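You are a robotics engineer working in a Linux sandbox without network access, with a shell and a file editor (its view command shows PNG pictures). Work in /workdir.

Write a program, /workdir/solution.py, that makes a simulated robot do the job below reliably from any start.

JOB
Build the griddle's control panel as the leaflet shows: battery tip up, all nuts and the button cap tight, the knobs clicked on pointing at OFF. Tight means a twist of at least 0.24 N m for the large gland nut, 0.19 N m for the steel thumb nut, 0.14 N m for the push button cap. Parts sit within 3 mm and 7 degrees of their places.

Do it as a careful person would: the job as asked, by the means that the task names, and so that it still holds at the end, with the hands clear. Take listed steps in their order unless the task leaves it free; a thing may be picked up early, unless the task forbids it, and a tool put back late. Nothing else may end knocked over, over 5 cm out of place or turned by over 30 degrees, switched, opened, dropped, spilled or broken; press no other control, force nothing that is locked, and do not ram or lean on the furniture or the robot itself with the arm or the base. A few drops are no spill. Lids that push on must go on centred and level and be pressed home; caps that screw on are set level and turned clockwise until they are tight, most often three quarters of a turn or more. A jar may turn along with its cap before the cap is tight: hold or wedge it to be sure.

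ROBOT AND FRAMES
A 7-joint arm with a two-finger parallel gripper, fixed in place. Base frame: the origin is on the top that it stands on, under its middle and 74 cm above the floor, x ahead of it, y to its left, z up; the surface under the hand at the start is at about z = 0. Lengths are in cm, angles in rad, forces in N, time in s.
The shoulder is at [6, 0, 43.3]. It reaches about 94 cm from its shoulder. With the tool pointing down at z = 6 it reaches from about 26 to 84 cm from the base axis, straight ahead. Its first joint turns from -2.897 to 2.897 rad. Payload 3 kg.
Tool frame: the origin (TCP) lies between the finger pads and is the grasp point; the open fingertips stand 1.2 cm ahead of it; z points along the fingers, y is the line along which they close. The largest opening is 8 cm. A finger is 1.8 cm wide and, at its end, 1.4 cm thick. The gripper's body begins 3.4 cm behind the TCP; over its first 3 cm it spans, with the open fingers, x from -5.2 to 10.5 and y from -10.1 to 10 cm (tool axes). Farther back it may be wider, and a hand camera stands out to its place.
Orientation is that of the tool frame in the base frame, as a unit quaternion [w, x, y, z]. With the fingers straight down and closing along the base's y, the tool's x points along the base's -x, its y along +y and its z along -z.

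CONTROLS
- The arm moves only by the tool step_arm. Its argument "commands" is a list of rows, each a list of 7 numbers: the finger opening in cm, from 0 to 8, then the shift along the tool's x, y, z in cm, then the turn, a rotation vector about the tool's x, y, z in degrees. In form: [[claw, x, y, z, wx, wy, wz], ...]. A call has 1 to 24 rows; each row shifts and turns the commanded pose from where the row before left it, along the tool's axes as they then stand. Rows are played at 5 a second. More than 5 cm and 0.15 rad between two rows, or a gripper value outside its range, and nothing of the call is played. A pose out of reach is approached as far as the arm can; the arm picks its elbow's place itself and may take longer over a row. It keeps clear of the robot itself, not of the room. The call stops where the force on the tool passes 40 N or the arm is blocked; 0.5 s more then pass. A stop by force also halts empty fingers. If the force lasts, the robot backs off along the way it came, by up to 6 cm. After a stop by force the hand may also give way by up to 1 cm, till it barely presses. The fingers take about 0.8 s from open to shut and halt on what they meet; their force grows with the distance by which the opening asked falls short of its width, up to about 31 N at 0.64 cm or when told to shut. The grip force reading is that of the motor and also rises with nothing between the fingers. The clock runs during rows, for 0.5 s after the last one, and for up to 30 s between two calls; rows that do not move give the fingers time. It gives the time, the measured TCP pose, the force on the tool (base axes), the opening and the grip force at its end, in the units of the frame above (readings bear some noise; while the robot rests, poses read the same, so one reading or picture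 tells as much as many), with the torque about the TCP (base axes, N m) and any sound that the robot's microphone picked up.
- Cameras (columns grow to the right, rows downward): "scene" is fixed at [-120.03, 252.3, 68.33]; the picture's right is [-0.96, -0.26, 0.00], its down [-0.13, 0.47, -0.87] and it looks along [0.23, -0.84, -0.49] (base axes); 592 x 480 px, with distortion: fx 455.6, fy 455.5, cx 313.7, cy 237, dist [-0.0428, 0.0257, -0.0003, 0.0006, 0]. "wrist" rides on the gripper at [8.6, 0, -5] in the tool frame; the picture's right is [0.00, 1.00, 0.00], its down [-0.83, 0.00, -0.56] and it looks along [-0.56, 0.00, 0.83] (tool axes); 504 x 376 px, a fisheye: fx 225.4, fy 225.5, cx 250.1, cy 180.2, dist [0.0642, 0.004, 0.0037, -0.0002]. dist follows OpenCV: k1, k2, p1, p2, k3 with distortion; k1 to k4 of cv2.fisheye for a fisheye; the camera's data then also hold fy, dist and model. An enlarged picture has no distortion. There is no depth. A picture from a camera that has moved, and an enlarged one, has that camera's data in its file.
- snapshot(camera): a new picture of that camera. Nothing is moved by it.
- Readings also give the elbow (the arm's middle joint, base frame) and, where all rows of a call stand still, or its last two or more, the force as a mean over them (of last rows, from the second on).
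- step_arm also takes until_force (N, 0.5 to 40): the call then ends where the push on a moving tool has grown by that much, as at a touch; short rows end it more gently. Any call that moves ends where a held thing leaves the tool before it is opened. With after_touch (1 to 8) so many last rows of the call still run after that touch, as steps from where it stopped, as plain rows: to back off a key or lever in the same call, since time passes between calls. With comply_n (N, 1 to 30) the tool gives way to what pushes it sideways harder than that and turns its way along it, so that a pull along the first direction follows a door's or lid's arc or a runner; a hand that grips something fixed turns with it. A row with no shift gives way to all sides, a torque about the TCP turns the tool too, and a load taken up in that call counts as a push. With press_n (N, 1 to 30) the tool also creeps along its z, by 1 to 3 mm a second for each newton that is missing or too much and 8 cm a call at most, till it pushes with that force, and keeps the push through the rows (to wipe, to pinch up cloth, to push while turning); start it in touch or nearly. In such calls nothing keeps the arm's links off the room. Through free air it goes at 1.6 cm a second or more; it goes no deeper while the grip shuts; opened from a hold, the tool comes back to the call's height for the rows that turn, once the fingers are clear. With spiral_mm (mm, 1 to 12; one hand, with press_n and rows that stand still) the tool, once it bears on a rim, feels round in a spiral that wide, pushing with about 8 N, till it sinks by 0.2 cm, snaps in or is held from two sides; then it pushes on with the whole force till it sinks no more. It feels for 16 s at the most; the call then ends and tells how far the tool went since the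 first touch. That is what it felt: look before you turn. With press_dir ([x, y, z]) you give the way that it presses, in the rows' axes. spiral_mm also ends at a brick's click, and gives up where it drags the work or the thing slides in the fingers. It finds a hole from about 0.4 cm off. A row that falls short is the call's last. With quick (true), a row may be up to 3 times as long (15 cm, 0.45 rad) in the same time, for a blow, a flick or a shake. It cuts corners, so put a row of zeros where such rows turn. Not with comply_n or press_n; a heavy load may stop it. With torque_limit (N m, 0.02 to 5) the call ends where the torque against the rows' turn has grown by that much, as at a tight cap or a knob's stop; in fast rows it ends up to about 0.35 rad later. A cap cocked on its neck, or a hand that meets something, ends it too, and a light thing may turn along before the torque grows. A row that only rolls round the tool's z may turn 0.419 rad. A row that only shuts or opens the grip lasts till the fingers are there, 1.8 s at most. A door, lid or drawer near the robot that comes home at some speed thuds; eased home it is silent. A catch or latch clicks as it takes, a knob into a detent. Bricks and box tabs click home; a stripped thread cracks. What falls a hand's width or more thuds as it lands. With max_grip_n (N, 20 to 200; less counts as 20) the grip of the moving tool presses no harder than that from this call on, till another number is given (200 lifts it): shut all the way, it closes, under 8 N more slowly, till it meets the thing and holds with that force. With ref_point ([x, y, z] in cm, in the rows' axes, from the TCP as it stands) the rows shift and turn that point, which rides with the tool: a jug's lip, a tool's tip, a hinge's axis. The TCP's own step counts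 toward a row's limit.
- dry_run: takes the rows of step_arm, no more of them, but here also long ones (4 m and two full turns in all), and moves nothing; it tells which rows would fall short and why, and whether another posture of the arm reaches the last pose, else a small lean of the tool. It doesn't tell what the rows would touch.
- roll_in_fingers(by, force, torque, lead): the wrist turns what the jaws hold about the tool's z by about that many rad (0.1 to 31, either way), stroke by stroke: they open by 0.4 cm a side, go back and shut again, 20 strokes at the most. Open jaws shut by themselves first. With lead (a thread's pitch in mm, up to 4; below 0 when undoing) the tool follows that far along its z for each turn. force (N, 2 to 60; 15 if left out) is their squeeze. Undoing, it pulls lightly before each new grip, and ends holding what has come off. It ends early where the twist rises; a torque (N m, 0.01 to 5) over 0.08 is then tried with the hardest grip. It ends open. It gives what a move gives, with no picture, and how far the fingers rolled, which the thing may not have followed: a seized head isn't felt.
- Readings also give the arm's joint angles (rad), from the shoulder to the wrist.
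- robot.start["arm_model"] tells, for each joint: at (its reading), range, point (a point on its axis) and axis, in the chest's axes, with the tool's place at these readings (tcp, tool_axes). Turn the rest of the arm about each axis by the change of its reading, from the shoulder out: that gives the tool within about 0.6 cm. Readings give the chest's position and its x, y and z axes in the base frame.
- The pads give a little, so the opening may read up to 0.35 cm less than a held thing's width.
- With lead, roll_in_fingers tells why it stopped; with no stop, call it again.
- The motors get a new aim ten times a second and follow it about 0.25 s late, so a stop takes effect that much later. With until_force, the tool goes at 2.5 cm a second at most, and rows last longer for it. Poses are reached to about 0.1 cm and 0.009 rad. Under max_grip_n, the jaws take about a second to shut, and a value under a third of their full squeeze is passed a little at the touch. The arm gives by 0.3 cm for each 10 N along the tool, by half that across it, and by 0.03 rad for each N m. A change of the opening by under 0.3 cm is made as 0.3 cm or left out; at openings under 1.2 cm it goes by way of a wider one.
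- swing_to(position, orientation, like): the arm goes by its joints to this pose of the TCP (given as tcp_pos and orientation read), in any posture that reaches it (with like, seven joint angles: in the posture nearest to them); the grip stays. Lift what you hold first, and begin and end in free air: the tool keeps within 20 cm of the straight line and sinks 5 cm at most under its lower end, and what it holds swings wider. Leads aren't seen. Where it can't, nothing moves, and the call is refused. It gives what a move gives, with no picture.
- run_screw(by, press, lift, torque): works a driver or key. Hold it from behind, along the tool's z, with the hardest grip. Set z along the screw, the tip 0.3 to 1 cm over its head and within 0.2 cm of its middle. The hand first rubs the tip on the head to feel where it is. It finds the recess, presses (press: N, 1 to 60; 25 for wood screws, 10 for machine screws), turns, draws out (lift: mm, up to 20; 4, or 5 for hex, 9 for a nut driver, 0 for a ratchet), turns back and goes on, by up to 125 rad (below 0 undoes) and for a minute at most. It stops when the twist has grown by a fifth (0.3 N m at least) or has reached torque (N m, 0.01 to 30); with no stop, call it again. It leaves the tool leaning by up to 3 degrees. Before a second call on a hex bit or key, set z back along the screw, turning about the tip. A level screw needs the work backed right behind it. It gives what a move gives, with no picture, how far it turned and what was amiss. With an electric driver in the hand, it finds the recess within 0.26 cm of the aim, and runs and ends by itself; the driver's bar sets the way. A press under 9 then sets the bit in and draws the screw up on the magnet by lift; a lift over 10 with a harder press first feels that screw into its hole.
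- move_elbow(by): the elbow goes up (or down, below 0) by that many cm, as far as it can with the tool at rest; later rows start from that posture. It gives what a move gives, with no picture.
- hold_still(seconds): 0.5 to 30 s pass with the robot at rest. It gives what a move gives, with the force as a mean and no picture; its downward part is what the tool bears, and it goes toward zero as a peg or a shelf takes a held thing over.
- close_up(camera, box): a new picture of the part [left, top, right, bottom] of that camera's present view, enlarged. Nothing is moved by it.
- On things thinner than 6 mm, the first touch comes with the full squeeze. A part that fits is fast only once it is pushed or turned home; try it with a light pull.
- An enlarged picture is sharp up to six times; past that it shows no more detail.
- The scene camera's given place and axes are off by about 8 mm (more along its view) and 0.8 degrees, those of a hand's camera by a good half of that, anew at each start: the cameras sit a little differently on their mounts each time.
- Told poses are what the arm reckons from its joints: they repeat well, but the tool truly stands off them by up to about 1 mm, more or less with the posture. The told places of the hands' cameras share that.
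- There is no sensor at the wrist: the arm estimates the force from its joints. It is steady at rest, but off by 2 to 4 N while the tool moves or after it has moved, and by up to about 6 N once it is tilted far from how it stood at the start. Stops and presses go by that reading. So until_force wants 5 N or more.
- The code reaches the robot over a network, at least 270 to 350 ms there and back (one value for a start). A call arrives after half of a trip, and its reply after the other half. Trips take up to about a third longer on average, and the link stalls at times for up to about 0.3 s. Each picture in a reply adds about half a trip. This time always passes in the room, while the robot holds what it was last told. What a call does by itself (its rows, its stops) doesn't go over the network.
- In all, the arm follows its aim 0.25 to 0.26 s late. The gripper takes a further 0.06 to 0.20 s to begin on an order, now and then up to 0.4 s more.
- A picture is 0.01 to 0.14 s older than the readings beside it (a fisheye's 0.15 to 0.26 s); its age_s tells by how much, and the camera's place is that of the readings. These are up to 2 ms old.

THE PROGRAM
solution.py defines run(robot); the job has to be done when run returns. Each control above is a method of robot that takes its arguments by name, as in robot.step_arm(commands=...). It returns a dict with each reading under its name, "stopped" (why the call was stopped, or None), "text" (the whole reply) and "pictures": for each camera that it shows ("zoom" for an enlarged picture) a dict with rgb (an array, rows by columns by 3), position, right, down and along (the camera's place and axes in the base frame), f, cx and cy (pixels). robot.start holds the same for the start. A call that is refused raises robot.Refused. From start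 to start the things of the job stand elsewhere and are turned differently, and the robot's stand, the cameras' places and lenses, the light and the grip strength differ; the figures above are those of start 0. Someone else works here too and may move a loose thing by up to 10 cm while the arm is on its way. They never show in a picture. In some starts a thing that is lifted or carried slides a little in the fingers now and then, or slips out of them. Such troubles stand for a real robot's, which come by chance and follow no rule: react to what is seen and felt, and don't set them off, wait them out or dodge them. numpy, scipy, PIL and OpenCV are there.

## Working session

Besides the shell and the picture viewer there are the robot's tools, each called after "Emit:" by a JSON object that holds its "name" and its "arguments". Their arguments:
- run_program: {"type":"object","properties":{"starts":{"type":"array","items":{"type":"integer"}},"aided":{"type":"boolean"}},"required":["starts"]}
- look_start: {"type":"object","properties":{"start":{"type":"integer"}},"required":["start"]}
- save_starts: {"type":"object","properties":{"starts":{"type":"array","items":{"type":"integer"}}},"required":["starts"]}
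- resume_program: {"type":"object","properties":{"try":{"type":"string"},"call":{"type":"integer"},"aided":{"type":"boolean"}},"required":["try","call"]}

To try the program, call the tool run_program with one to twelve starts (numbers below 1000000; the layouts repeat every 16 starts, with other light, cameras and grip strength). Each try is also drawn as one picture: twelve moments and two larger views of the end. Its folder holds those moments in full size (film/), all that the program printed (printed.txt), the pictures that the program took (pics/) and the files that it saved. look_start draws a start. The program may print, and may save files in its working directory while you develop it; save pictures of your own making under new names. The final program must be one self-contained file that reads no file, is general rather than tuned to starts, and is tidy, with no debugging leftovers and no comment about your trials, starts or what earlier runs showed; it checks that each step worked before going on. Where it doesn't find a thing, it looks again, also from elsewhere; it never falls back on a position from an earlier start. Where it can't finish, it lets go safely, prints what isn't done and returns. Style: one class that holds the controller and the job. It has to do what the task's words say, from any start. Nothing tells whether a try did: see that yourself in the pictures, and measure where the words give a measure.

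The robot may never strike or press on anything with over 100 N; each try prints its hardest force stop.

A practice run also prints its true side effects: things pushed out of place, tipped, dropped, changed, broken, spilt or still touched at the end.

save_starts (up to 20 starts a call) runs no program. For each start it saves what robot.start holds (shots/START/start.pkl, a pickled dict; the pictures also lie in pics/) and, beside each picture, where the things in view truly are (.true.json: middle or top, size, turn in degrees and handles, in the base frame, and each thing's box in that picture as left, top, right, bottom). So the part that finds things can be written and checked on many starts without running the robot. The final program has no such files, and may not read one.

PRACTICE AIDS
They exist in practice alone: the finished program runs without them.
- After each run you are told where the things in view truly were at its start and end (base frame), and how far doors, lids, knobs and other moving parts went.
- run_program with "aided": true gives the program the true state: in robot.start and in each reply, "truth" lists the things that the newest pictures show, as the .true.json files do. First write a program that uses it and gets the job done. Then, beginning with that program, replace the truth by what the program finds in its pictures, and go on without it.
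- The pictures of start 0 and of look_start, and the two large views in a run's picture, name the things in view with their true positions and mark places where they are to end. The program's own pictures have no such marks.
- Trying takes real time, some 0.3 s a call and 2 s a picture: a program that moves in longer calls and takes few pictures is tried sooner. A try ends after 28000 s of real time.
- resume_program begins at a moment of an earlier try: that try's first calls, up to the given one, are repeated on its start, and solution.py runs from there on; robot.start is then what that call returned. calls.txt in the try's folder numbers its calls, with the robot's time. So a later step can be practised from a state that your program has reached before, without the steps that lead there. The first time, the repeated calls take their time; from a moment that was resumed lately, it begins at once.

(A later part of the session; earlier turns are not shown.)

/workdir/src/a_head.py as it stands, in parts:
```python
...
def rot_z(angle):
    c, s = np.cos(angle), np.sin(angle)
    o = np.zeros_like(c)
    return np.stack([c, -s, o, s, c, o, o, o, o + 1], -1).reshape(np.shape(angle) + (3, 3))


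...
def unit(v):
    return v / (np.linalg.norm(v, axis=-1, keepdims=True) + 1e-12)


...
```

```bash
cd /workdir; cat dev/stub.py dev/survey_main.py dev/mont.py; cat lay.py; cat start0/pics/000_wrist.json; ls shots/0 shots/0/pics
```

```text
class PanelBuilder:
    def __init__(self, robot):
        self.robot=robot; self.limits=np.array(robot.start['arm_model']['range']); self.claw=8.0
        self.note(robot.start)
    def load_points(self): return np.zeros((0,3))
    def leaflet_solids(self,m): return []

import pickle
CAM_P=np.array([8.6,0,-5.0])
_al=np.array([-0.562,0,0.8271]); _al/=np.linalg.norm(_al)
CAM_R=np.array([[0,1,0],np.cross(_al,[0,1,0]),_al]).T
FK=(225.4,225.5,250.1,180.2,[0.0642,0.004,0.0037,-0.0002])
def fish(v):
    v=np.atleast_2d(v); r=np.hypot(v[:,0],v[:,1])+1e-12; th=np.arctan2(r,v[:,2]); k=FK[4]
    d=th*(1+k[0]*th**2+k[1]*th**4+k[2]*th**6+k[3]*th**8)
    return np.c_[FK[2]+FK[0]*d*v[:,0]/r,FK[3]+FK[1]*d*v[:,1]/r]
def run(robot):
    np.set_printoptions(precision=2,suppress=True,linewidth=200)
    a=PanelBuilder(robot); truth={}; log=[]
    def keep(o,tag):
        for t in o['truth']: truth[(t['name'],tuple(t['centre']))]=t
        for k,p in o['pictures'].items():
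            p=dict(p); p['rgb']=cv2.imencode('.png',p['rgb'])[1]
            log.append(dict(tag=tag,pic=p,pos=a.pos,rot=a.rot,joints=a.joints))
    def zoom(P,half,tag):
        c=(a.rot@CAM_R).T@(np.array(P,float)-a.pos-a.rot@CAM_P)
        u=c[:2]/c[2]; h=half/c[2]
        uv=fish(np.array([[u[0]-h,u[1],1],[u[0]+h,u[1],1],[u[0],u[1]-h,1],[u[0],u[1]+h,1]]))
        box=[int(max(0,uv[0,0])),int(max(0,uv[2,1])),int(min(504,uv[1,0]+1)),int(min(376,uv[3,1]+1))]
        keep(robot.close_up(camera='wrist',box=box),tag)
    a.move(np.array([a.pos[0],a.pos[1],45]))
    azs=[0.95,0.15,-0.65,-1.45]
    if a.pos[1]<0: azs=azs[::-1]
    for az in azs:
        p=SHOULDER*[1,1,0]+[40*np.cos(az),40*np.sin(az),46]
        r=a.go_to_best([(0,[(p,tool_down(az,-0.35))])]); 
        if r is None: print('no',az)
        keep(robot.snapshot(camera='wrist'),'wide')
    for t in robot.start['truth']: truth[(t['name'],tuple(t['centre']))]=t
    T=lambda n:[t for t in truth.values() if t['name']==n]
    C=lambda n:np.array([t['centre'] for t in T(n)])
    sp=C('brass valve spindle'); ex=unit(sp[0]-sp[1]); Mc=C('gas manifold')[0]
    if ex@(Mc-sp[0])<0: ex=-ex
    ey=np.cross(UP,ex); ly=np.arctan2(ex[1],ex[0])
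    Lc=(sp.mean(0)+30*ex+17*ey)*[1,1,0]+[0,0,13.3]
    a.leaflet_solids=lambda m:[Solid(Lc,(23+m,16.5+m,2+m),0,rot_z(ly)@Rotation.from_rotvec([0.941,0,0]).as_matrix())]
    def above(P,h):
        az=np.arctan2(P[1],P[0]-6); opts=[]
        for yaw in az+np.arange(12)*np.pi/6:
            for lean in (-0.2,-0.4,0,0.2):
                R=tool_down(yaw,lean); ray=R@np.array([-np.sin(0.4),0,np.cos(0.4)])
                p=P-ray*h-R@CAM_P
                if a.air_room(p,R)>1: opts.append((abs(lean+0.4)*2,[(p,R)]))
        if a.go_to_best(opts) is None: print('no view',P)
    def hover(P,h):
        az=np.arctan2(P[1],P[0]-6); opts=[]
        for yaw in az+np.arange(12)*np.pi/6:
            for lean in (0,0.3,-0.3,0.5):
                R=tool_down(yaw,lean); p=P-R[:,2]*h/np.cos(lean)
                if a.air_room(p,R)>0.5: opts.append((abs(lean)*5,[(p,R)]))
        if a.go_to_best(opts) is None: print('no hover',P); return False
        return True
    cen={'valve':(sp.mean(0)-8.5*ey)*[1,1,0],'mid':(Mc+C('black fascia panel')[0])/2*[1,1,0],'knob':(sp.mean(0)-8.5*ey+59*ex)*[1,1,0]}
    order=['valve','mid','knob']
    if a.pos[1]<0: order=order[::-1]
    for n in order:
        P=cen[n]; above(P,36); zoom(P,19,n)
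    my=np.radians(T('gas manifold')[0]['yaw']); mx=np.array([np.cos(my),np.sin(my),0])
    V=Mc+1.5*mx
    az=np.arctan2(V[1],V[0]-6)
    for dy,h,dx,dyy in ((0,9,0,0),(1.3,9,0,0),(2.6,9,0,0),(3.9,9,0,0),(2.6,9,5,5),(2.6,9,-3,-5),(2.6,16,0,0),(2.6,16,8,0)):
        R=tool_down(az+dy); p=V+[0,0,h]-R[:,0]*dx+R[:,1]*dyy
        if a.air_room(p,R)>0.3 and a.go_to_best([(0,[(p,R)])]): zoom(V,4,'cal')
        else: print('no cal',dy,h,dx)
    for u,z in ((-13.4,7),(-7,6),(8,4),(13.4,7)):
        P=Mc*[1,1,0]+u*mx+[0,0,z]
        if hover(P,16-z): zoom(P-[0,0,1],4,'man%g'%u)
    P=C('black fascia panel')[0]
    if hover(P,20): zoom(P,17,'fascia')
    parts=[t for t in truth.values() if any(k in t['name'] for k in ('spindle','bush','nut','battery','burner knob','bezel','button cap'))]
    for t in sorted(parts,key=lambda t:np.array(t['centre'])@ex):
        P=np.array(t['centre']); P[2]=t['foot_top_z'][1]-0.7
        if hover(P,max(8,12.5-P[2])): zoom(t['centre'],max(3.5,t['size'][2]*0.6),t['name']); log[-1]['true']=t
    print(len(parts),'parts')
    pickle.dump(dict(log=log,truth=list(truth.values())),open('survey.pkl','wb'))
import sys,cv2,numpy as np
def mont(files,out,cols=4,rot=False,scale=1.0,label=True):
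    ims=[cv2.imread(f) for f in files]
    if rot: ims=[i[::-1,::-1].copy() for i in ims]
    ims=[cv2.resize(i,None,fx=scale,fy=scale,interpolation=cv2.INTER_CUBIC if scale>1 else cv2.INTER_AREA) for i in ims]
    h=max(i.shape[0] for i in ims); w=max(i.shape[1] for i in ims)
    rows=(len(ims)+cols-1)//cols
    M=np.zeros((rows*h,min(cols,len(ims))*w,3),np.uint8)
    for k,i in enumerate(ims):
        y,x=(k//cols)*h,(k%cols)*w
        M[y:y+i.shape[0],x:x+i.shape[1]]=i
        if label: cv2.putText(M,files[k].split('/')[-1][:-4],(x+3,y+14),0,0.5,(0,255,255),1)
    cv2.imwrite(out,M)
if __name__=='__main__':
    import argparse
    p=argparse.ArgumentParser(); p.add_argument('f',nargs='+'); p.add_argument('-o',default='/workdir/m.png'); p.add_argument('-c',type=int,default=4); p.add_argument('-r',action='store_true'); p.add_argument('-s',type=float,default=1)
    a=p.parse_args(); mont(a.f,a.o,a.c,a.r,a.s)
import json,pickle
for s in range(16):
    d=pickle.load(open(f'shots/{s}/start.pkl','rb'))
    print('==',s,d['tcp_pos'],d['orientation'],d['chest position'], d['pictures']['scene']['position'], d['pictures']['wrist']['f'],d['pictures']['wrist']['dist'])
    seen={}
    for c in('scene','wrist'):
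        for t in json.load(open(f'shots/{s}/pics/000_{c}.true.json'))['things']:
            seen[(t['name'],tuple(t['centre']))]=t
    for k in sorted(seen):
        t=seen[k]; print('   ',t['name'],t['centre'],t['size'],t['yaw'],t['foot_top_z'],{a:b for a,b in t.items() if a not in('name','centre','size','yaw','foot_top_z','box','tilt')} or '')
{"position": [39.53, 28.61, 36.04], "right": [0.0015, 1.0, -0.0], "down": [0.8271, -0.0012, 0.562], "along": [0.562, -0.0008, -0.8271], "f": 225.4, "cx": 250.1, "cy": 180.2, "fy": 225.5, "dist": [0.0642, 0.004, 0.0037, -0.0002], "model": "fisheye", "age_s": 0.241}shots/0:
pics
start.pkl

shots/0/pics:
000_scene.json
000_scene.png
000_scene.true.json
000_wrist.json
000_wrist.png
000_wrist.true.json
```

```bash
cd /workdir; cat > dev/data.py <<'EOF'
import pickle,glob,cv2,numpy as np
def load(s):
    f=sorted(glob.glob(f'/workdir/runs/01[01]_start{s}/survey.pkl'))[-1]
    d=pickle.load(open(f,'rb'))
    for e in d['log']:
        e['pic']['rgb']=cv2.imdecode(e['pic']['rgb'],1)
    return d
def mont(ims,out='/workdir/m.png',cols=4,scale=1.0,labels=None,rgb=True):
    ims=[cv2.resize(i,None,fx=scale,fy=scale,interpolation=cv2.INTER_CUBIC if scale>1 else cv2.INTER_AREA) for i in ims]
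    ims=[i if i.ndim==3 else np.dstack([i]*3) for i in ims]
    h=max(i.shape[0] for i in ims); w=max(i.shape[1] for i in ims)
    rows=(len(ims)+cols-1)//cols
    M=np.zeros((rows*h,min(cols,len(ims))*w,3),np.uint8)
    for k,i in enumerate(ims):
        y,x=(k//cols)*h,(k%cols)*w
        M[y:y+i.shape[0],x:x+i.shape[1]]=i[...,::-1] if rgb else i
        if labels: cv2.putText(M,str(labels[k]),(x+3,y+14),0,0.5,(0,255,255),1)
    cv2.imwrite(out,M)
EOF
python3 - <<'EOF'
import sys; sys.path.insert(0,'dev')
from data import *
d=load(0)
for i,e in enumerate(d['log']): print(i,e['tag'],e['pic']['rgb'].shape,round(e['pic']['f']),np.round(e['pos'],1))
for t in d['truth']: print(t)
mont([e['pic']['rgb'] for e in d['log'][:7]],cols=4,labels=[e['tag'] for e in d['log']])
EOF
```

```text
0 wide (376, 504, 3) 225 [29.2 32.6 46. ]
1 wide (376, 504, 3) 225 [45.6  5.9 46. ]
2 wide (376, 504, 3) 225 [ 37.8 -24.2  46. ]
3 wide (376, 504, 3) 225 [ 10.8 -39.7  46. ]
4 knob (504, 504, 3) 410 [ 32.4 -19.2  28. ]
5 mid (504, 504, 3) 412 [36.8 14.8 28. ]
6 valve (504, 504, 3) 412 [35.4 45.3 28.1]
7 cal (504, 504, 3) 999 [23.9 13.4 12.9]
8 cal (504, 504, 3) 1003 [23.9 13.4 13. ]
9 cal (504, 504, 3) 1003 [24.  13.4 13. ]
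10 cal (504, 504, 3) 994 [23.9 13.4 13. ]
11 cal (504, 504, 3) 1079 [26.4 18.7 13. ]
12 cal (504, 504, 3) 1334 [23.9 13.4 20. ]
13 man-13.4 (504, 504, 3) 1049 [25.5 28.2 16. ]
14 man-7 (504, 504, 3) 1091 [24.8 21.9 16. ]
15 man8 (504, 504, 3) 1194 [23.3  6.9 16. ]
16 man13.4 (504, 504, 3) 1049 [22.7  1.6 16. ]
17 fascia (504, 504, 3) 311 [37.7 14.5 20.7]
18 white seal bush (504, 504, 3) 1277 [21.6 53.8 12.5]
19 large gland nut (504, 504, 3) 1277 [28.1 51.2 12.5]
20 brass valve spindle (504, 504, 3) 983 [38.1 51.  15.1]
21 red igniter battery (504, 504, 3) 1196 [38.  45.  12.8]
22 white seal bush (504, 504, 3) 1277 [24.5 42.9 12.5]
23 large gland nut (504, 504, 3) 1276 [19.2 41.4 12.5]
24 brass valve spindle (504, 504, 3) 983 [38.  39.  15.1]
25 burner knob (504, 504, 3) 1235 [34.3 -6.1 12.5]
26 steel thumb nut (504, 504, 3) 1277 [21.3 -8.3 12.5]
27 chrome bezel (504, 504, 3) 1262 [27.5 -8.8 12.5]
28 steel thumb nut (504, 504, 3) 1276 [ 21.2 -14.4  12.5]
29 chrome bezel (504, 504, 3) 1277 [ 32.3 -21.   12.5]
30 push button cap (504, 504, 3) 1264 [ 21.2 -21.1  12.5]
31 burner knob (504, 504, 3) 1234 [ 40.6 -23.   12.5]
{'name': 'gas manifold', 'centre': [24.1, 14.9, 4.0], 'size': [31.6, 11.5, 8.0], 'yaw': -96.0, 'tilt': 0, 'foot_top_z': [0.0, 8.0]}
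{'name': 'black fascia panel', 'centre': [37.7, 14.5, 0.7], 'size': [30.4, 5.6, 1.4], 'yaw': -85.0, 'tilt': 0, 'foot_top_z': [0.0, 1.4]}
{'name': 'brass valve spindle', 'centre': [38.0, 51.0, 4.1], 'size': [1.6, 1.6, 7.4], 'yaw': -90.0, 'tilt': 0, 'foot_top_z': [0.4, 7.8]}
{'name': 'white seal bush', 'centre': [21.6, 53.7, 1.2], 'size': [1.6, 1.5, 1.6], 'yaw': -47.0, 'tilt': 0, 'foot_top_z': [0.4, 2.0]}
{'name': 'chrome bezel', 'centre': [27.5, -8.8, 1.2], 'size': [4.4, 4.2, 1.5], 'yaw': -137.0, 'tilt': 0, 'foot_top_z': [0.4, 1.9]}
{'name': 'brass valve spindle', 'centre': [38.0, 39.0, 4.1], 'size': [1.6, 1.6, 7.4], 'yaw': -90.0, 'tilt': 0, 'foot_top_z': [0.4, 7.8]}
{'name': 'chrome bezel', 'centre': [32.3, -21.0, 1.2], 'size': [4.4, 4.2, 1.5], 'yaw': -78.0, 'tilt': 0, 'foot_top_z': [0.4, 1.9]}
{'name': 'red igniter battery', 'centre': [38.0, 45.0, 2.9], 'size': [1.4, 1.4, 5.0], 'yaw': -90.0, 'tilt': 0, 'foot_top_z': [0.4, 5.5]}
{'name': 'large gland nut', 'centre': [28.0, 51.2, 1.3], 'size': [3.4, 3.2, 1.8], 'yaw': -85.0, 'tilt': 0, 'foot_top_z': [0.4, 2.2]}
{'name': 'steel thumb nut', 'centre': [21.3, -8.2, 1.2], 'size': [2.4, 2.3, 1.5], 'yaw': -90.0, 'tilt': 0, 'foot_top_z': [0.4, 1.9]}
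{'name': 'burner knob', 'centre': [34.3, -6.1, 1.8], 'size': [3.6, 3.5, 2.8], 'yaw': -110.0, 'tilt': 0, 'foot_top_z': [0.4, 3.3]}
{'name': 'large gland nut', 'centre': [19.3, 41.4, 1.3], 'size': [3.4, 3.2, 1.8], 'yaw': -24.0, 'tilt': 0, 'foot_top_z': [0.4, 2.2]}
{'name': 'steel thumb nut', 'centre': [21.2, -14.4, 1.2], 'size': [2.4, 2.3, 1.5], 'yaw': -90.0, 'tilt': 0, 'foot_top_z': [0.4, 1.9]}
{'name': 'burner knob', 'centre': [40.6, -23.0, 1.8], 'size': [3.6, 3.5, 2.8], 'yaw': 11.0, 'tilt': 0, 'foot_top_z': [0.4, 3.3]}
{'name': 'push button cap', 'centre': [21.2, -21.1, 1.6], 'size': [3.2, 3.1, 2.4], 'yaw': -90.0, 'tilt': 0, 'foot_top_z': [0.4, 2.8]}
{'name': 'white seal bush', 'centre': [24.5, 42.9, 1.2], 'size': [1.6, 1.5, 1.6], 'yaw': -113.0, 'tilt': 0, 'foot_top_z': [0.4, 2.0]}
{'name': 'control panel leaflet', 'centre': [55.4, 14.3, 13.3], 'size': [42.0, 19.3, 26.5], 'yaw': -89.0, 'tilt': 0, 'foot_top_z': [0.0, 26.5]}
{'name': 'valve part tray', 'centre': [29.5, 45.0, 0.8], 'size': [22.0, 27.0, 1.6], 'yaw': -90.0, 'tilt': 0, 'foot_top_z': [0.0, 1.6]}
{'name': 'knob tray', 'centre': [30.0, -14.7, 0.7], 'size': [22.0, 27.0, 1.4], 'yaw': -90.0, 'tilt': 0, 'foot_top_z': [0.0, 1.4]}
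{'name': 'burner tray', 'centre': [20.5, -17.0, -14.4], 'size': [26.0, 33.0, 2.2], 'yaw': -90.0, 'tilt': 0, 'foot_top_z': [-15.5, -13.3]}
{'name': 'small cooking plate', 'centre': [21.6, 47.5, -13.6], 'size': [23.6, 19.2, 3.0], 'yaw': -90.0, 'tilt': 0, 'foot_top_z': [-15.1, -12.1]}
{'name': 'camp grill plate tray', 'centre': [20.5, 47.5, -14.4], 'size': [27.0, 33.0, 2.2], 'yaw': -90.0, 'tilt': 0, 'foot_top_z': [-15.5, -13.3]}
{'name': 'control panel leaflet', 'centre': [60.2, 9.9, 13.3], 'size': [42.0, 19.3, 26.5], 'yaw': -90.0, 'tilt': 0, 'foot_top_z': [0.0, 26.5]}
{'name': 'steel roller', 'centre': [15.3, -15.0, -26.5], 'size': [18.2, 2.2, 2.2], 'yaw': -90.0, 'tilt': 2, 'foot_top_z': [-27.6, -25.4]}
```

View /workdir/m.png

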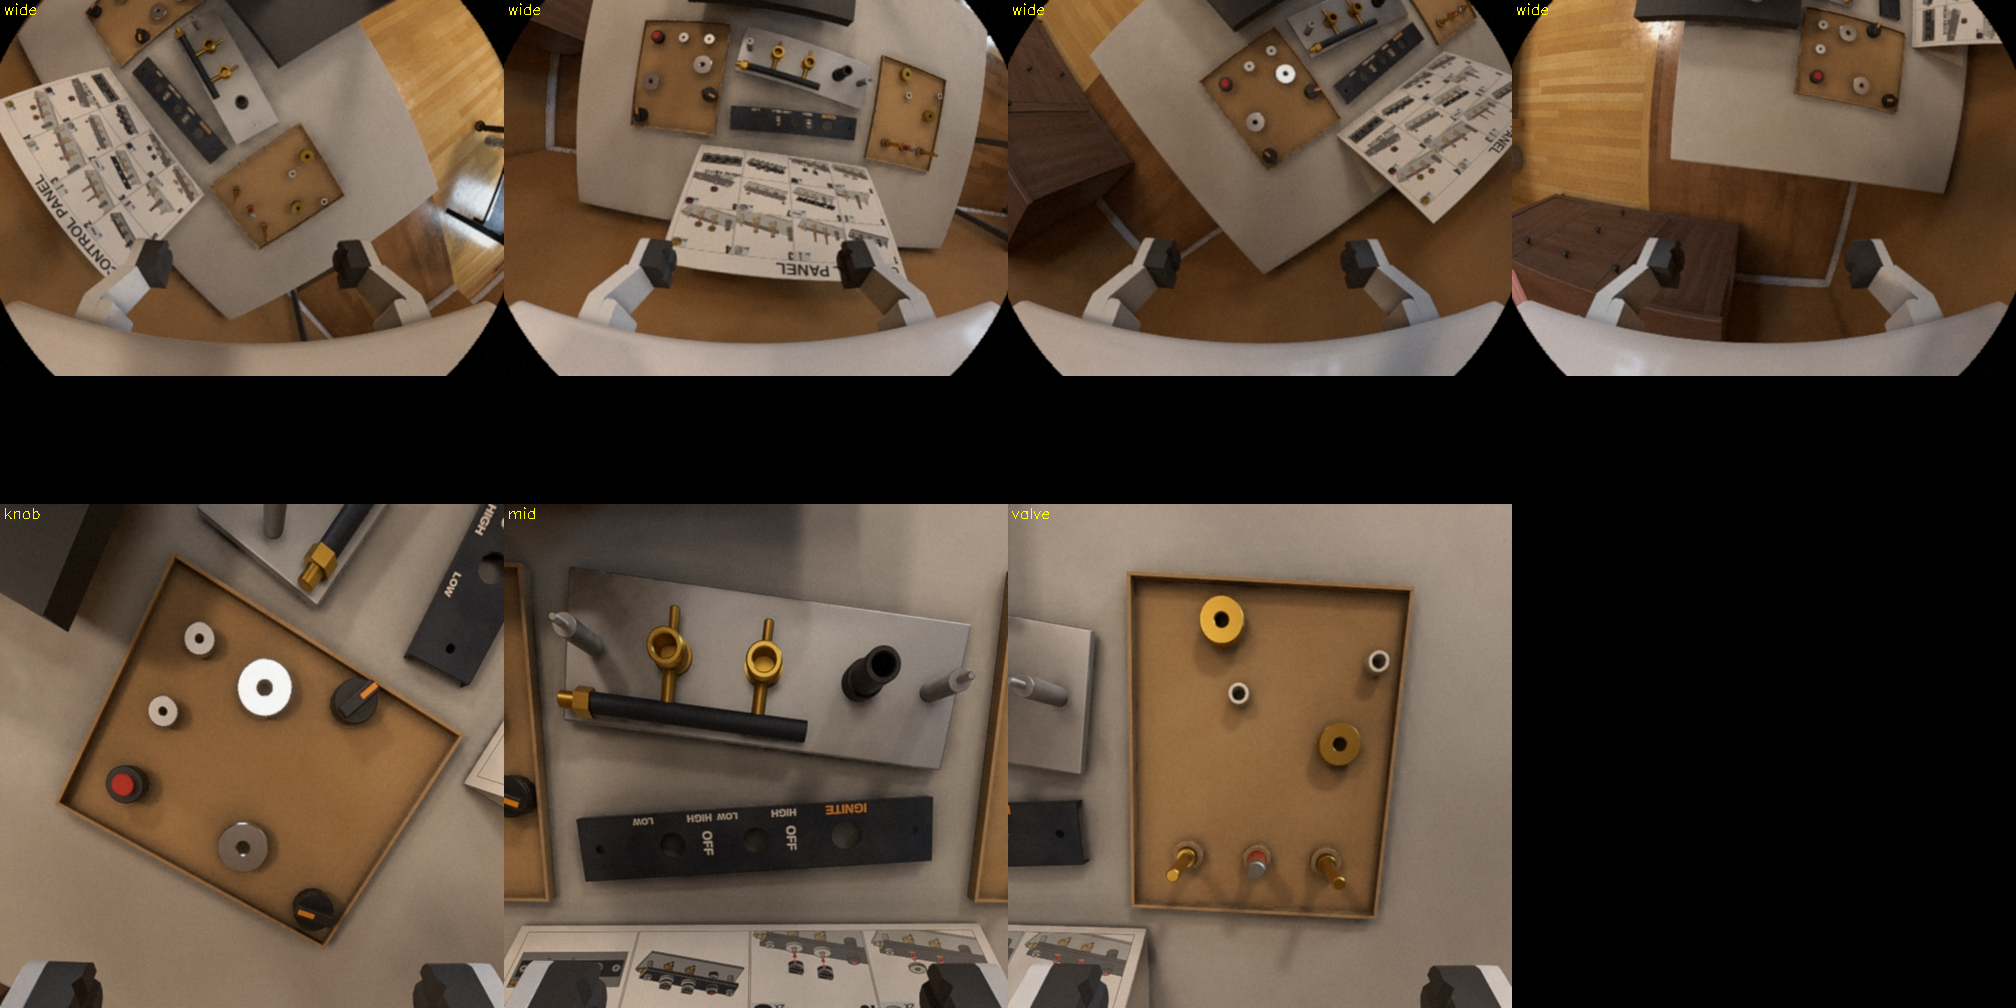

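```bash
cd /workdir; python3 - <<'EOF'
import sys; sys.path.insert(0,'dev')
from data import *
d=load(0)
L=d['log'][7:19]
mont([e['pic']['rgb'] for e in L],cols=4,labels=[e['tag'] for e in L])
L=d['log'][19:31]
mont([e['pic']['rgb'] for e in L],out='/workdir/m2.png',cols=4,labels=[e['tag'] for e in L])
EOF
```

```text
(no output)
```

View /workdir/m.png

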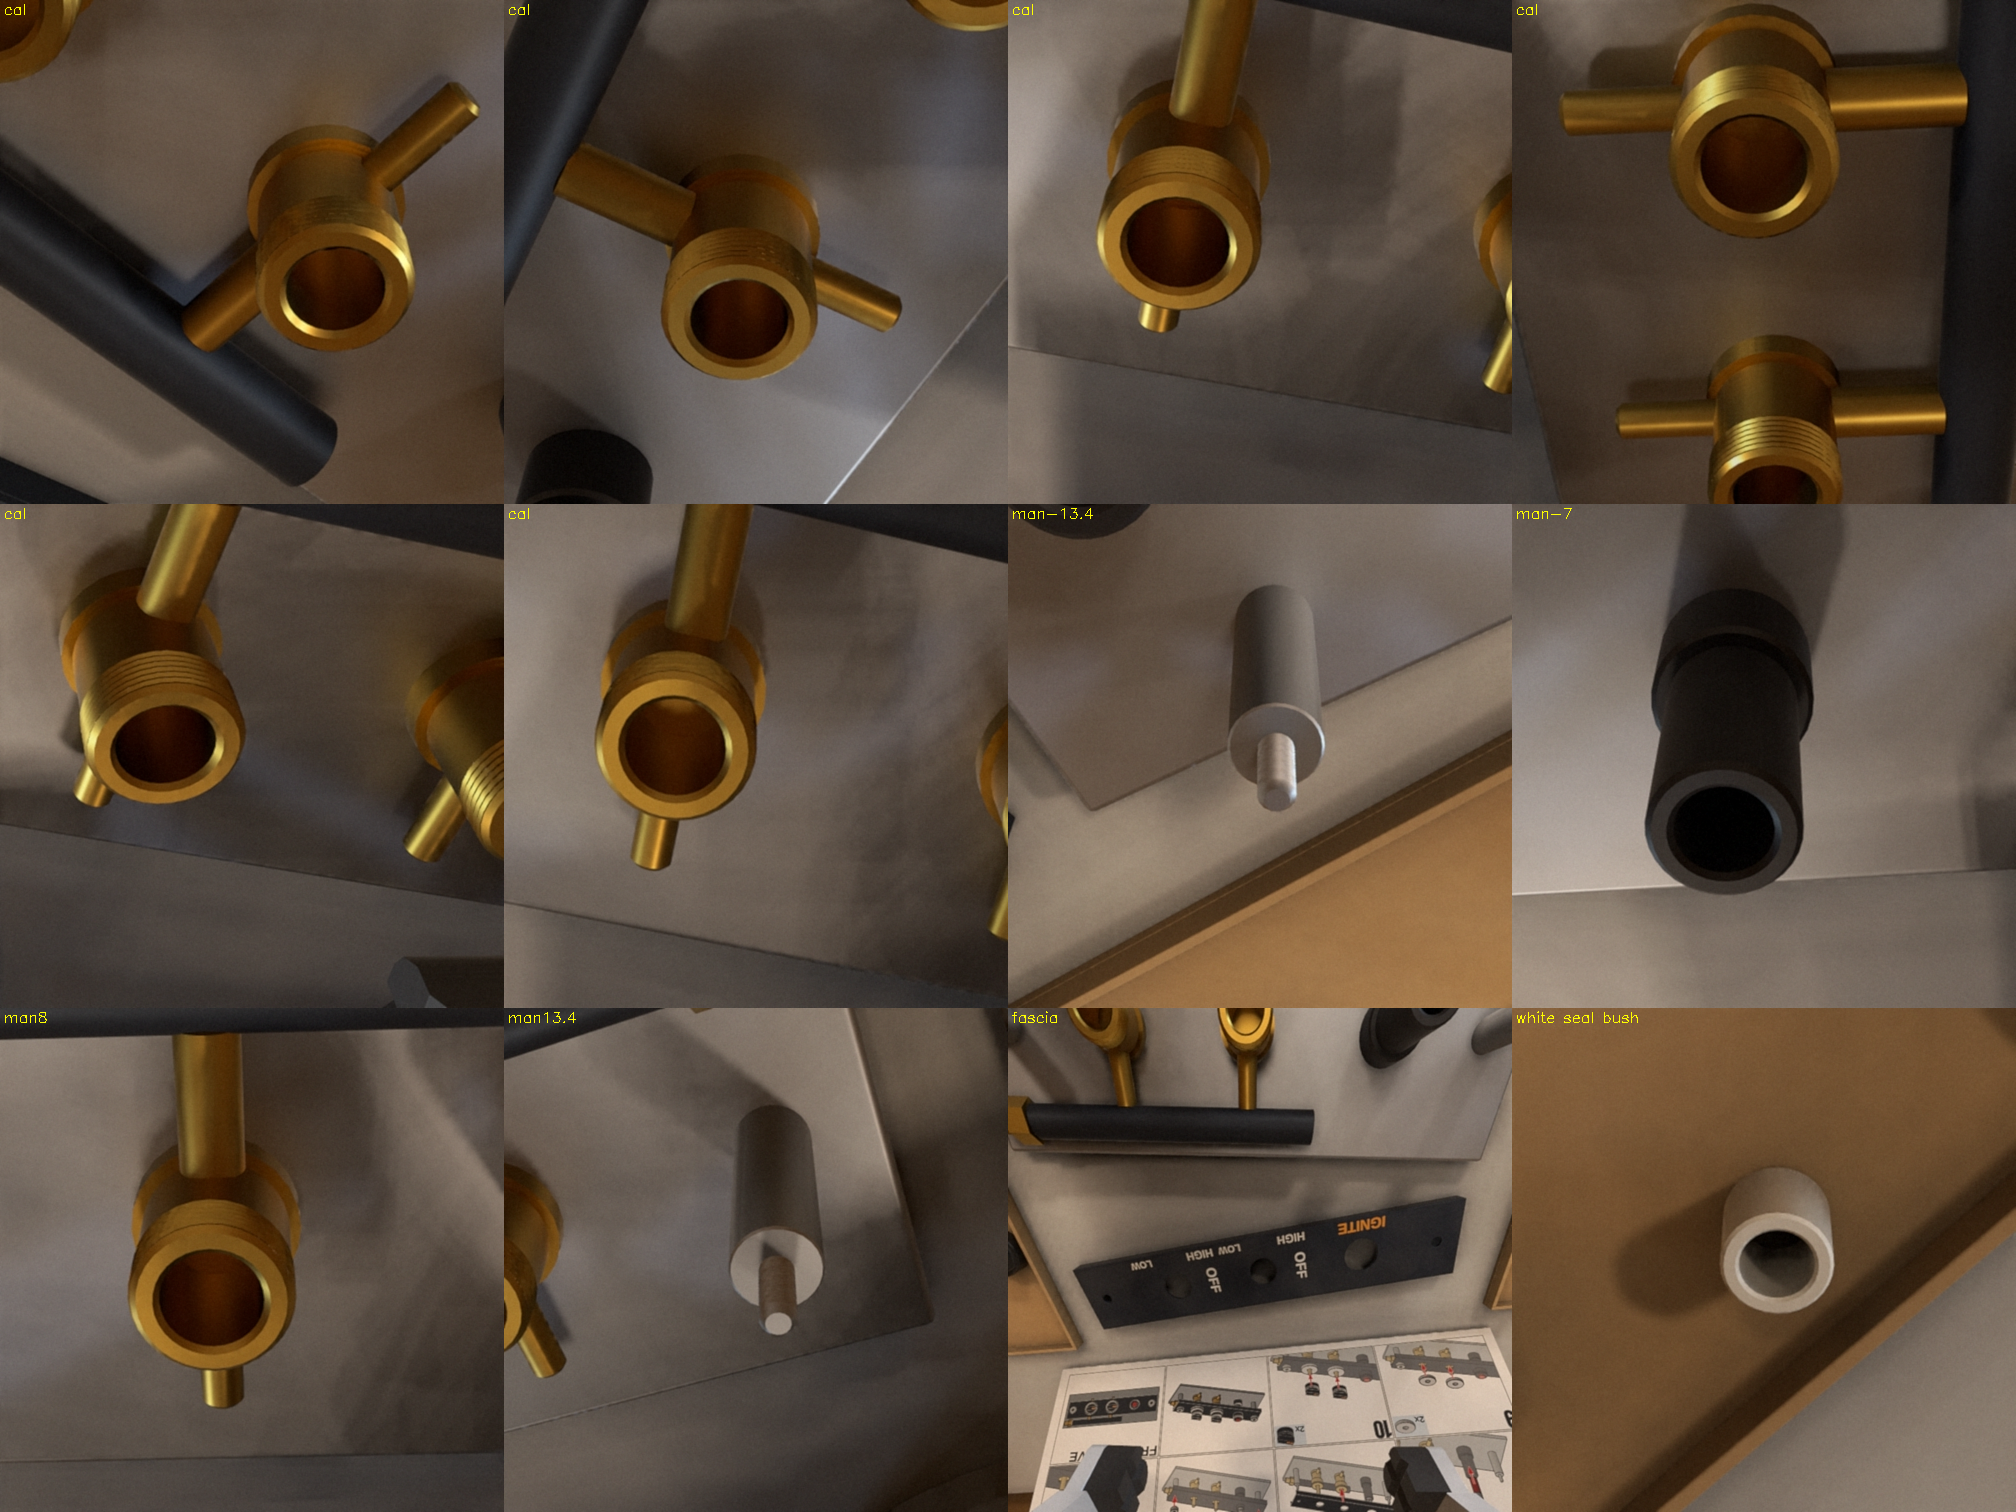

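View /workdir/m2.png

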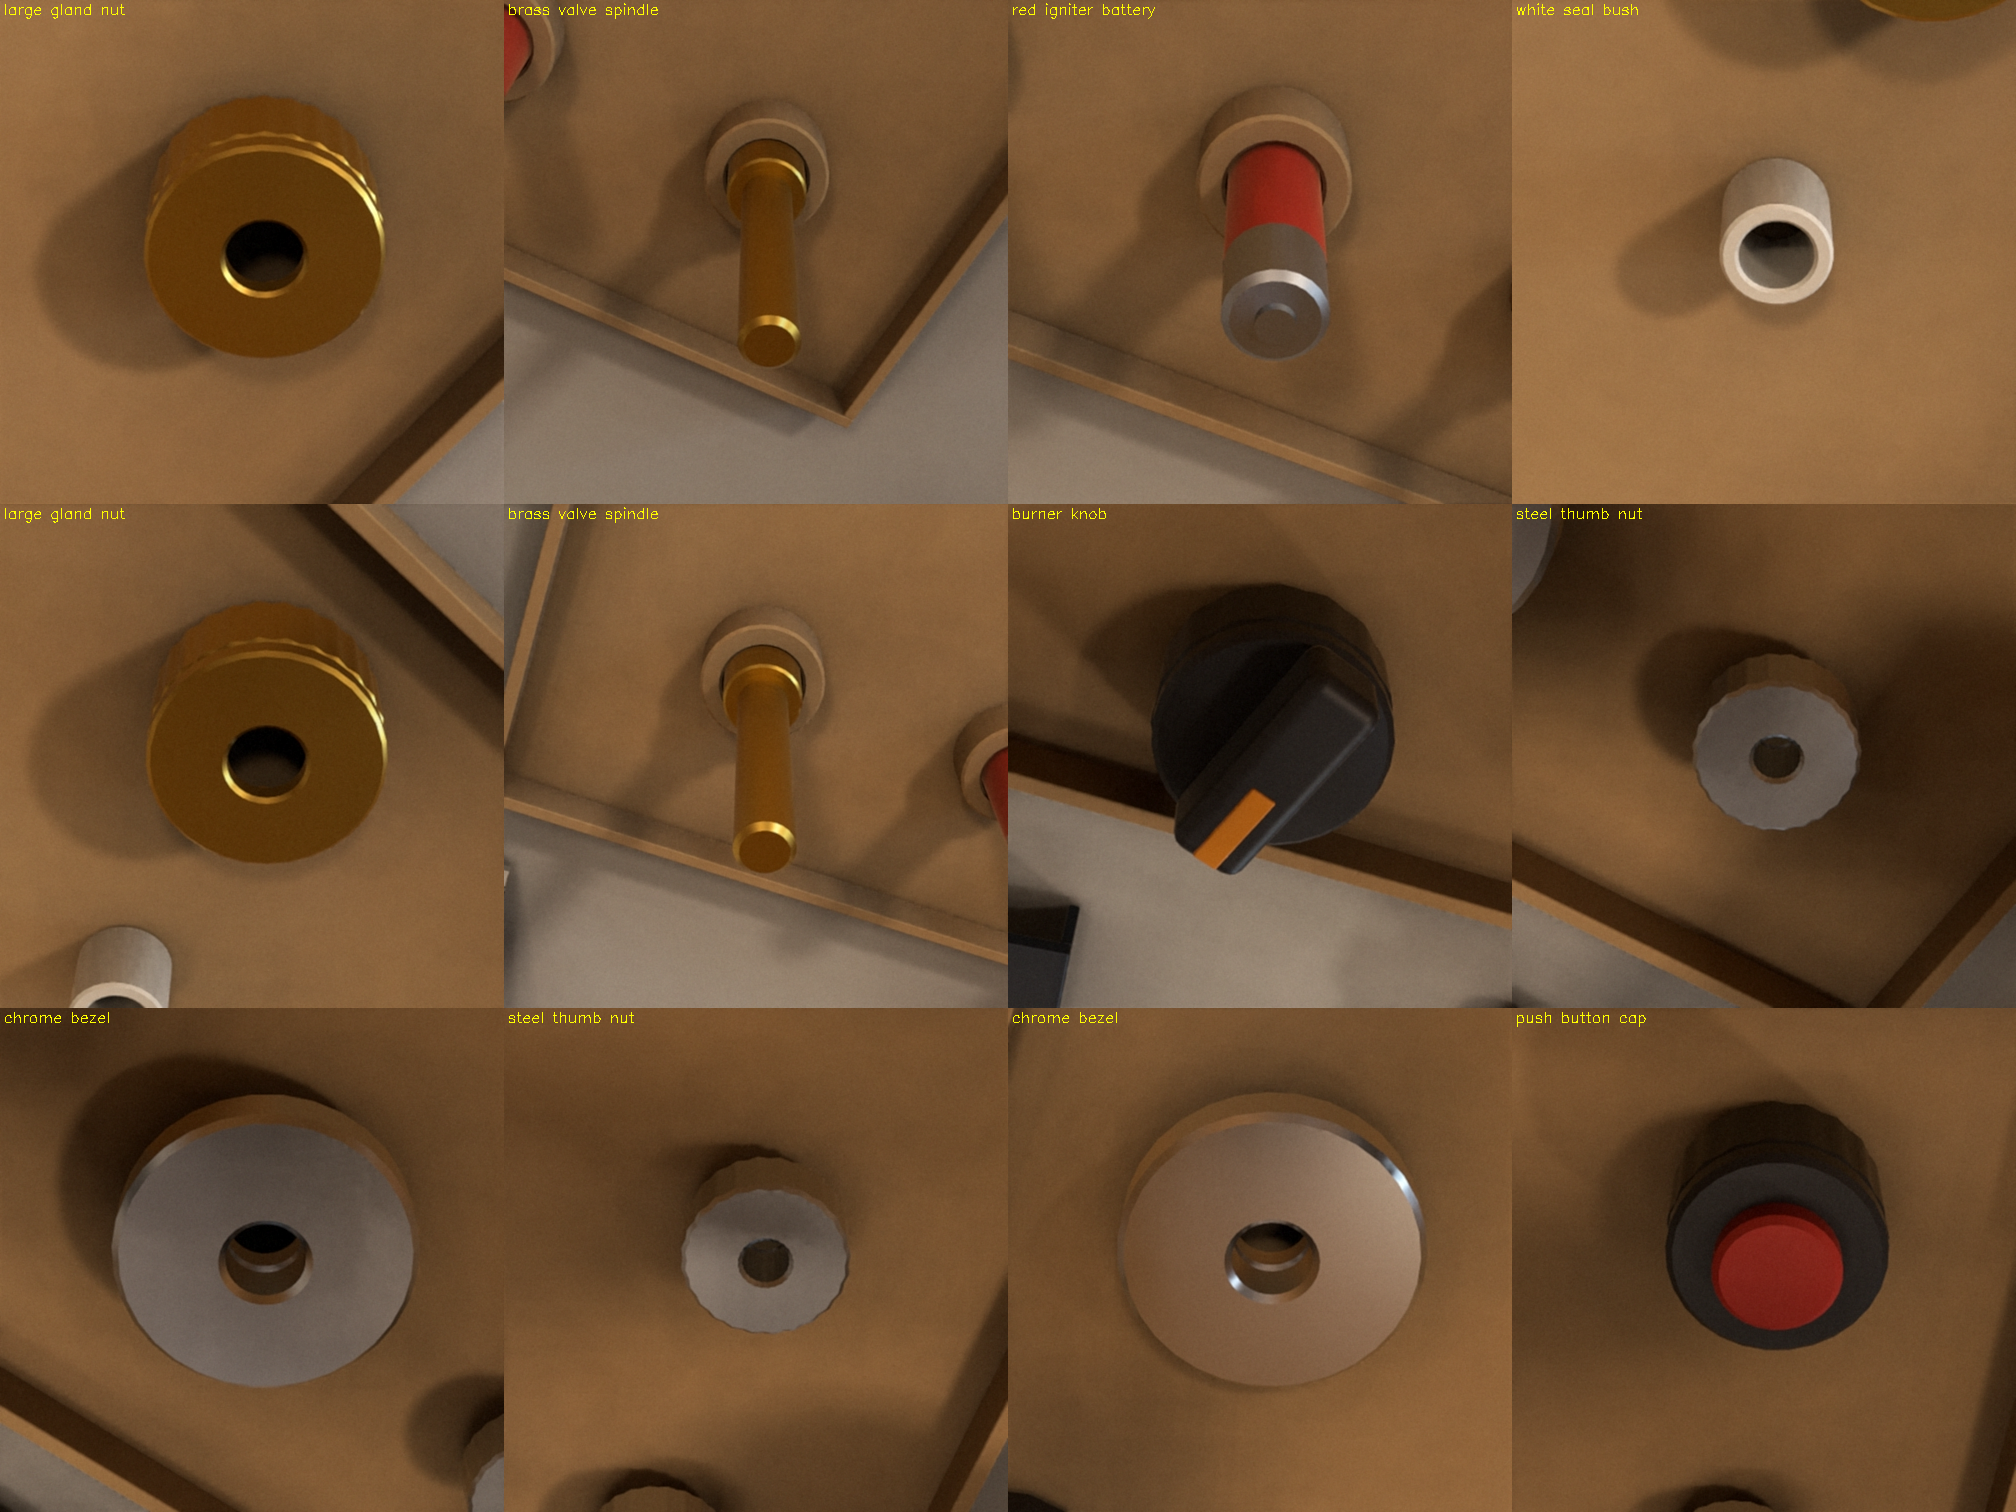

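```bash
cd /workdir; cat > dev/vis0.py <<'EOF'
import sys; sys.path.insert(0,'/workdir/dev')
from data import *
exec(open('/workdir/src/a_head.py').read())
from scipy.ndimage import map_coordinates
np.set_printoptions(precision=3,suppress=True,linewidth=200)
class V:
    def __init__(s,e):
        p=e['pic']; s.e=e; s.rgb=p['rgb']; s.f=p['f']; s.c=np.array([p['cx'],p['cy']]); s.p=np.array(p['position'],float)
        R=np.array([p['right'],p['down'],p['along']],float).T
        s.R=Rotation.from_matrix(R).as_matrix()
        s.img=np.log(s.rgb.astype(np.float32)+12)
        s.cache={}
    def cam(s,cal): return s.p+s.R@cal[:3], s.R@Rotation.from_rotvec(cal[3:6]).as_matrix()
    def proj(s,P,cal):
        p,R=s.cam(cal); v=(P-p)@R
        return s.c+s.f*(1+(cal[6] if len(cal)>6 else 0))*v[...,:2]/v[...,2:]
    def grad(s,sig):
        if sig not in s.cache:
            b=cv2.GaussianBlur(s.img,(0,0),sig)
            s.cache[sig]=np.dstack([cv2.Sobel(b,-1,1,0)/8,cv2.Sobel(b,-1,0,1)/8])
        return s.cache[sig]
    def strength(s,uv,n,sig=1.0):
        g=s.grad(sig); sh=uv.shape[:-1]
        u=uv.reshape(-1,2).astype(np.float32); N=len(u); pad=(-N)%1000
        u=np.vstack([u,np.zeros((pad,2),np.float32)]).reshape(-1,1000,2)
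        gx=cv2.remap(np.ascontiguousarray(g[...,:3]),u,None,cv2.INTER_LINEAR).reshape(-1,3)[:N].reshape(sh+(3,))
        gy=cv2.remap(np.ascontiguousarray(g[...,3:]),u,None,cv2.INTER_LINEAR).reshape(-1,3)[:N].reshape(sh+(3,))
        a=np.linalg.norm(gx*n[...,:1]+gy*n[...,1:],axis=-1); b=np.linalg.norm(-gx*n[...,1:]+gy*n[...,:1],axis=-1)
        return a,b
def circ(C,r,z,n=72,a0=0,a1=2*np.pi):
    a=np.linspace(a0,a1,n,endpoint=False)
    P=np.c_[C[0]+r*np.cos(a),C[1]+r*np.sin(a),np.full(n,z)]; T=np.c_[-np.sin(a),np.cos(a),0*a]
    return P,T
def pn(v,P,T,cal):
    uv=v.proj(P,cal); t=unit(v.proj(P+0.01*T,cal)-uv); return uv,np.stack([t[...,1],-t[...,0]],-1)
def shift_search(v,uv,n,rad,sig=1.5,step=2):
    o=np.arange(-rad,rad+1,step); G=np.stack(np.meshgrid(o,o),-1).reshape(-1,1,2)
    a,b=v.strength(uv+G,n,sig); sc=((a*a-b*b)/(a*a+b*b+0.04**2)).mean(1)
    return G[sc.argmax(),0],sc.max()
def snap(v,uv,n,w=3,sig=1.0):
    o=np.arange(-w-0.5,w+0.6,0.25)
    a,b=v.strength(uv[:,None]+o[None,:,None]*n[:,None],n[:,None],sig)
    pk=(a[:,1:-1]>=a[:,:-2])&(a[:,1:-1]>a[:,2:])&(a[:,1:-1]>2*b[:,1:-1])
    sc=np.where(pk,a[:,1:-1]/(a[:,1:-1]+0.04)*np.exp(-0.5*(o[1:-1]/w)**2),0); k=sc.argmax(1); i=np.arange(len(k))
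    return uv+o[1:-1][k][:,None]*n, np.where(sc[i,k]>0,(a[i,k+1]/(a[i,k+1]+0.04)),0)
EOF
cat > t.py <<'EOF'
from dev.vis0 import *
out={}
for s in range(14):
    d=load(s); M=[t for t in d['truth'] if t['name']=='gas manifold'][0]
    Rm=rot_z(np.radians(M['yaw'])); C=np.array(M['centre'])+Rm@[1.5,-1.0,0]
    vs=[V(e) for e in d['log'] if e['tag']=='cal']
    def model(x):
        C=x[6:8]; top=4.0; r0,r1,r2,r3,c0,c1=x[8:14]
        L=[circ(C,r0,top-c0),circ(C,r1,top),circ(C,r2,top),circ(C,r3,top-c1)]
        return np.vstack([l[0] for l in L]),np.vstack([l[1] for l in L])
    x=np.r_[np.zeros(6),C[:2],0.82,0.95,1.18,1.3,0.12,0.12]
    P,T=model(x); obs=[]
    for v in vs:
        uv,n=pn(v,P,T,x[:6]); sh,sc=shift_search(v,uv,n,90,2.0,3); sh2,sc=shift_search(v,uv+sh,n,4,1.0,1)
        obs.append((uv+sh+sh2,n,np.ones(len(uv))))
    def res(x,free):
        P,T=model(x); r=[((v.proj(P,x[:6])-q)*n).sum(1)*w for v,(q,n,w) in zip(vs,obs)]
        return np.concatenate(r+[x[:3]/0.4*0.5,x[3:6]/0.008*0.5,(x[8:]-x0[8:])*(1 if free else 1e4)])
    x0=x.copy()
    for it in range(6):
        x=least_squares(res,x,args=(it>1,),loss='soft_l1',f_scale=0.7,x_scale=np.r_[[1]*3,[0.05]*3,[1]*8]).x
        P,T=model(x); obs=[]
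        for v in vs:
            uv,n=pn(v,P,T,x[:6]); q,w=snap(v,uv,n,3); obs.append((q,n,w))
    r=res(x,True)[:-12]; 
    print(s,len(vs),x[:3],np.degrees(x[3:6]),Rm.T@(np.r_[x[6:8],4]-M['centre']),x[8:],'rms',np.sqrt((r**2).sum()/sum((o[2]**2).sum() for o in obs)).round(2))
    out[s]=x
    if s==0:
        ims=[]
        for v in vs:
            im=cv2.resize(v.rgb,None,fx=2,fy=2)
            for u in v.proj(P,x[:6]): cv2.circle(im,tuple(np.round(u*2+0.5).astype(int).tolist()),1,(0,255,0),-1)
            u=np.round(v.proj(np.r_[x[6:8],4],x[:6])*2).astype(int); im=cv2.getRectSubPix(im,(450,450),(int(u[0]),int(u[1]))); ims.append(im)
        mont(ims,cols=3)
pickle.dump(out,open('dev/cal0.pkl','wb'))
EOF
time python3 t.py
```

```text
0 6 [-0.178 -0.109  0.299] [-0.363  0.129 -0.296] [ 0.036 -0.203  0.   ] [0.831 0.929 1.196 1.309 0.123 0.134] rms 0.84
1 8 [ 0.394 -0.8   -0.178] [-2.973  0.034 -0.176] [ 0.168 -0.28   0.   ] [0.832 0.935 1.193 1.311 0.113 0.131] rms 1.72
2 8 [ 0.105 -0.323  0.373] [-0.152 -0.685  0.433] [-0.06  -0.342  0.   ] [0.842 0.962 1.144 1.295 0.137 0.165] rms 1.72
3 7 [-0.088  0.234  0.22 ] [-0.134 -0.906 -0.302] [-0.02  -0.095  0.   ] [0.834 0.934 1.205 1.306 0.129 0.137] rms 1.0
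4 7 [ 0.177 -0.317  0.255] [-0.047 -0.995  0.115] [-0.027 -0.297  0.   ] [0.832 0.939 1.195 1.304 0.067 0.087] rms 1.71
5 7 [-1.103 -0.806  1.036] [-1.449  2.036  0.453] [-0.068 -0.313  0.   ] [0.836 0.937 1.153 1.283 0.101 0.109] rms 1.72
6 8 [-0.202 -0.219  0.255] [-0.206  0.055  0.178] [ 0.052 -0.192  0.   ] [0.831 0.931 1.195 1.306 0.118 0.129] rms 0.89
7 4 [-0.332 -0.612  0.53 ] [-0.358  0.086 -0.181] [-0.05  -0.171  0.   ] [0.83  0.931 1.201 1.302 0.12  0.125] rms 0.79
8 7 [ 0.031 -0.197  0.261] [-0.736 -0.644  0.721] [ 0.006 -0.291  0.   ] [0.86  0.964 1.238 1.342 0.119 0.11 ] rms 1.19
9 8 [-0.031 -0.494 -0.098] [-0.272 -0.212  0.037] [ 0.088 -0.271  0.   ] [0.834 0.931 1.2   1.319 0.123 0.138] rms 0.88
10 6 [0.164 0.001 0.733] [ 0.144 -0.361 -0.209] [-0.021 -0.341  0.   ] [0.832 0.93  1.202 1.312 0.119 0.131] rms 0.89
11 8 [-0.164 -0.304  0.576] [ 0.087  0.142 -0.312] [-0.042 -0.241  0.   ] [0.837 0.932 1.206 1.31  0.138 0.131] rms 1.19
12 7 [-0.179 -0.542  0.337] [-0.381 -0.51   0.029] [ 0.08  -0.264  0.   ] [0.83  0.93  1.201 1.309 0.119 0.137] rms 0.84
13 4 [-0.231 -1.229  0.489] [-1.896  0.494 -0.281] [-0.05  -0.337  0.   ] [0.85  0.943 1.211 1.322 0.079 0.103] rms 1.52
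real	0m41.037s
user	0m51.784s
sys	0m3.605s
```

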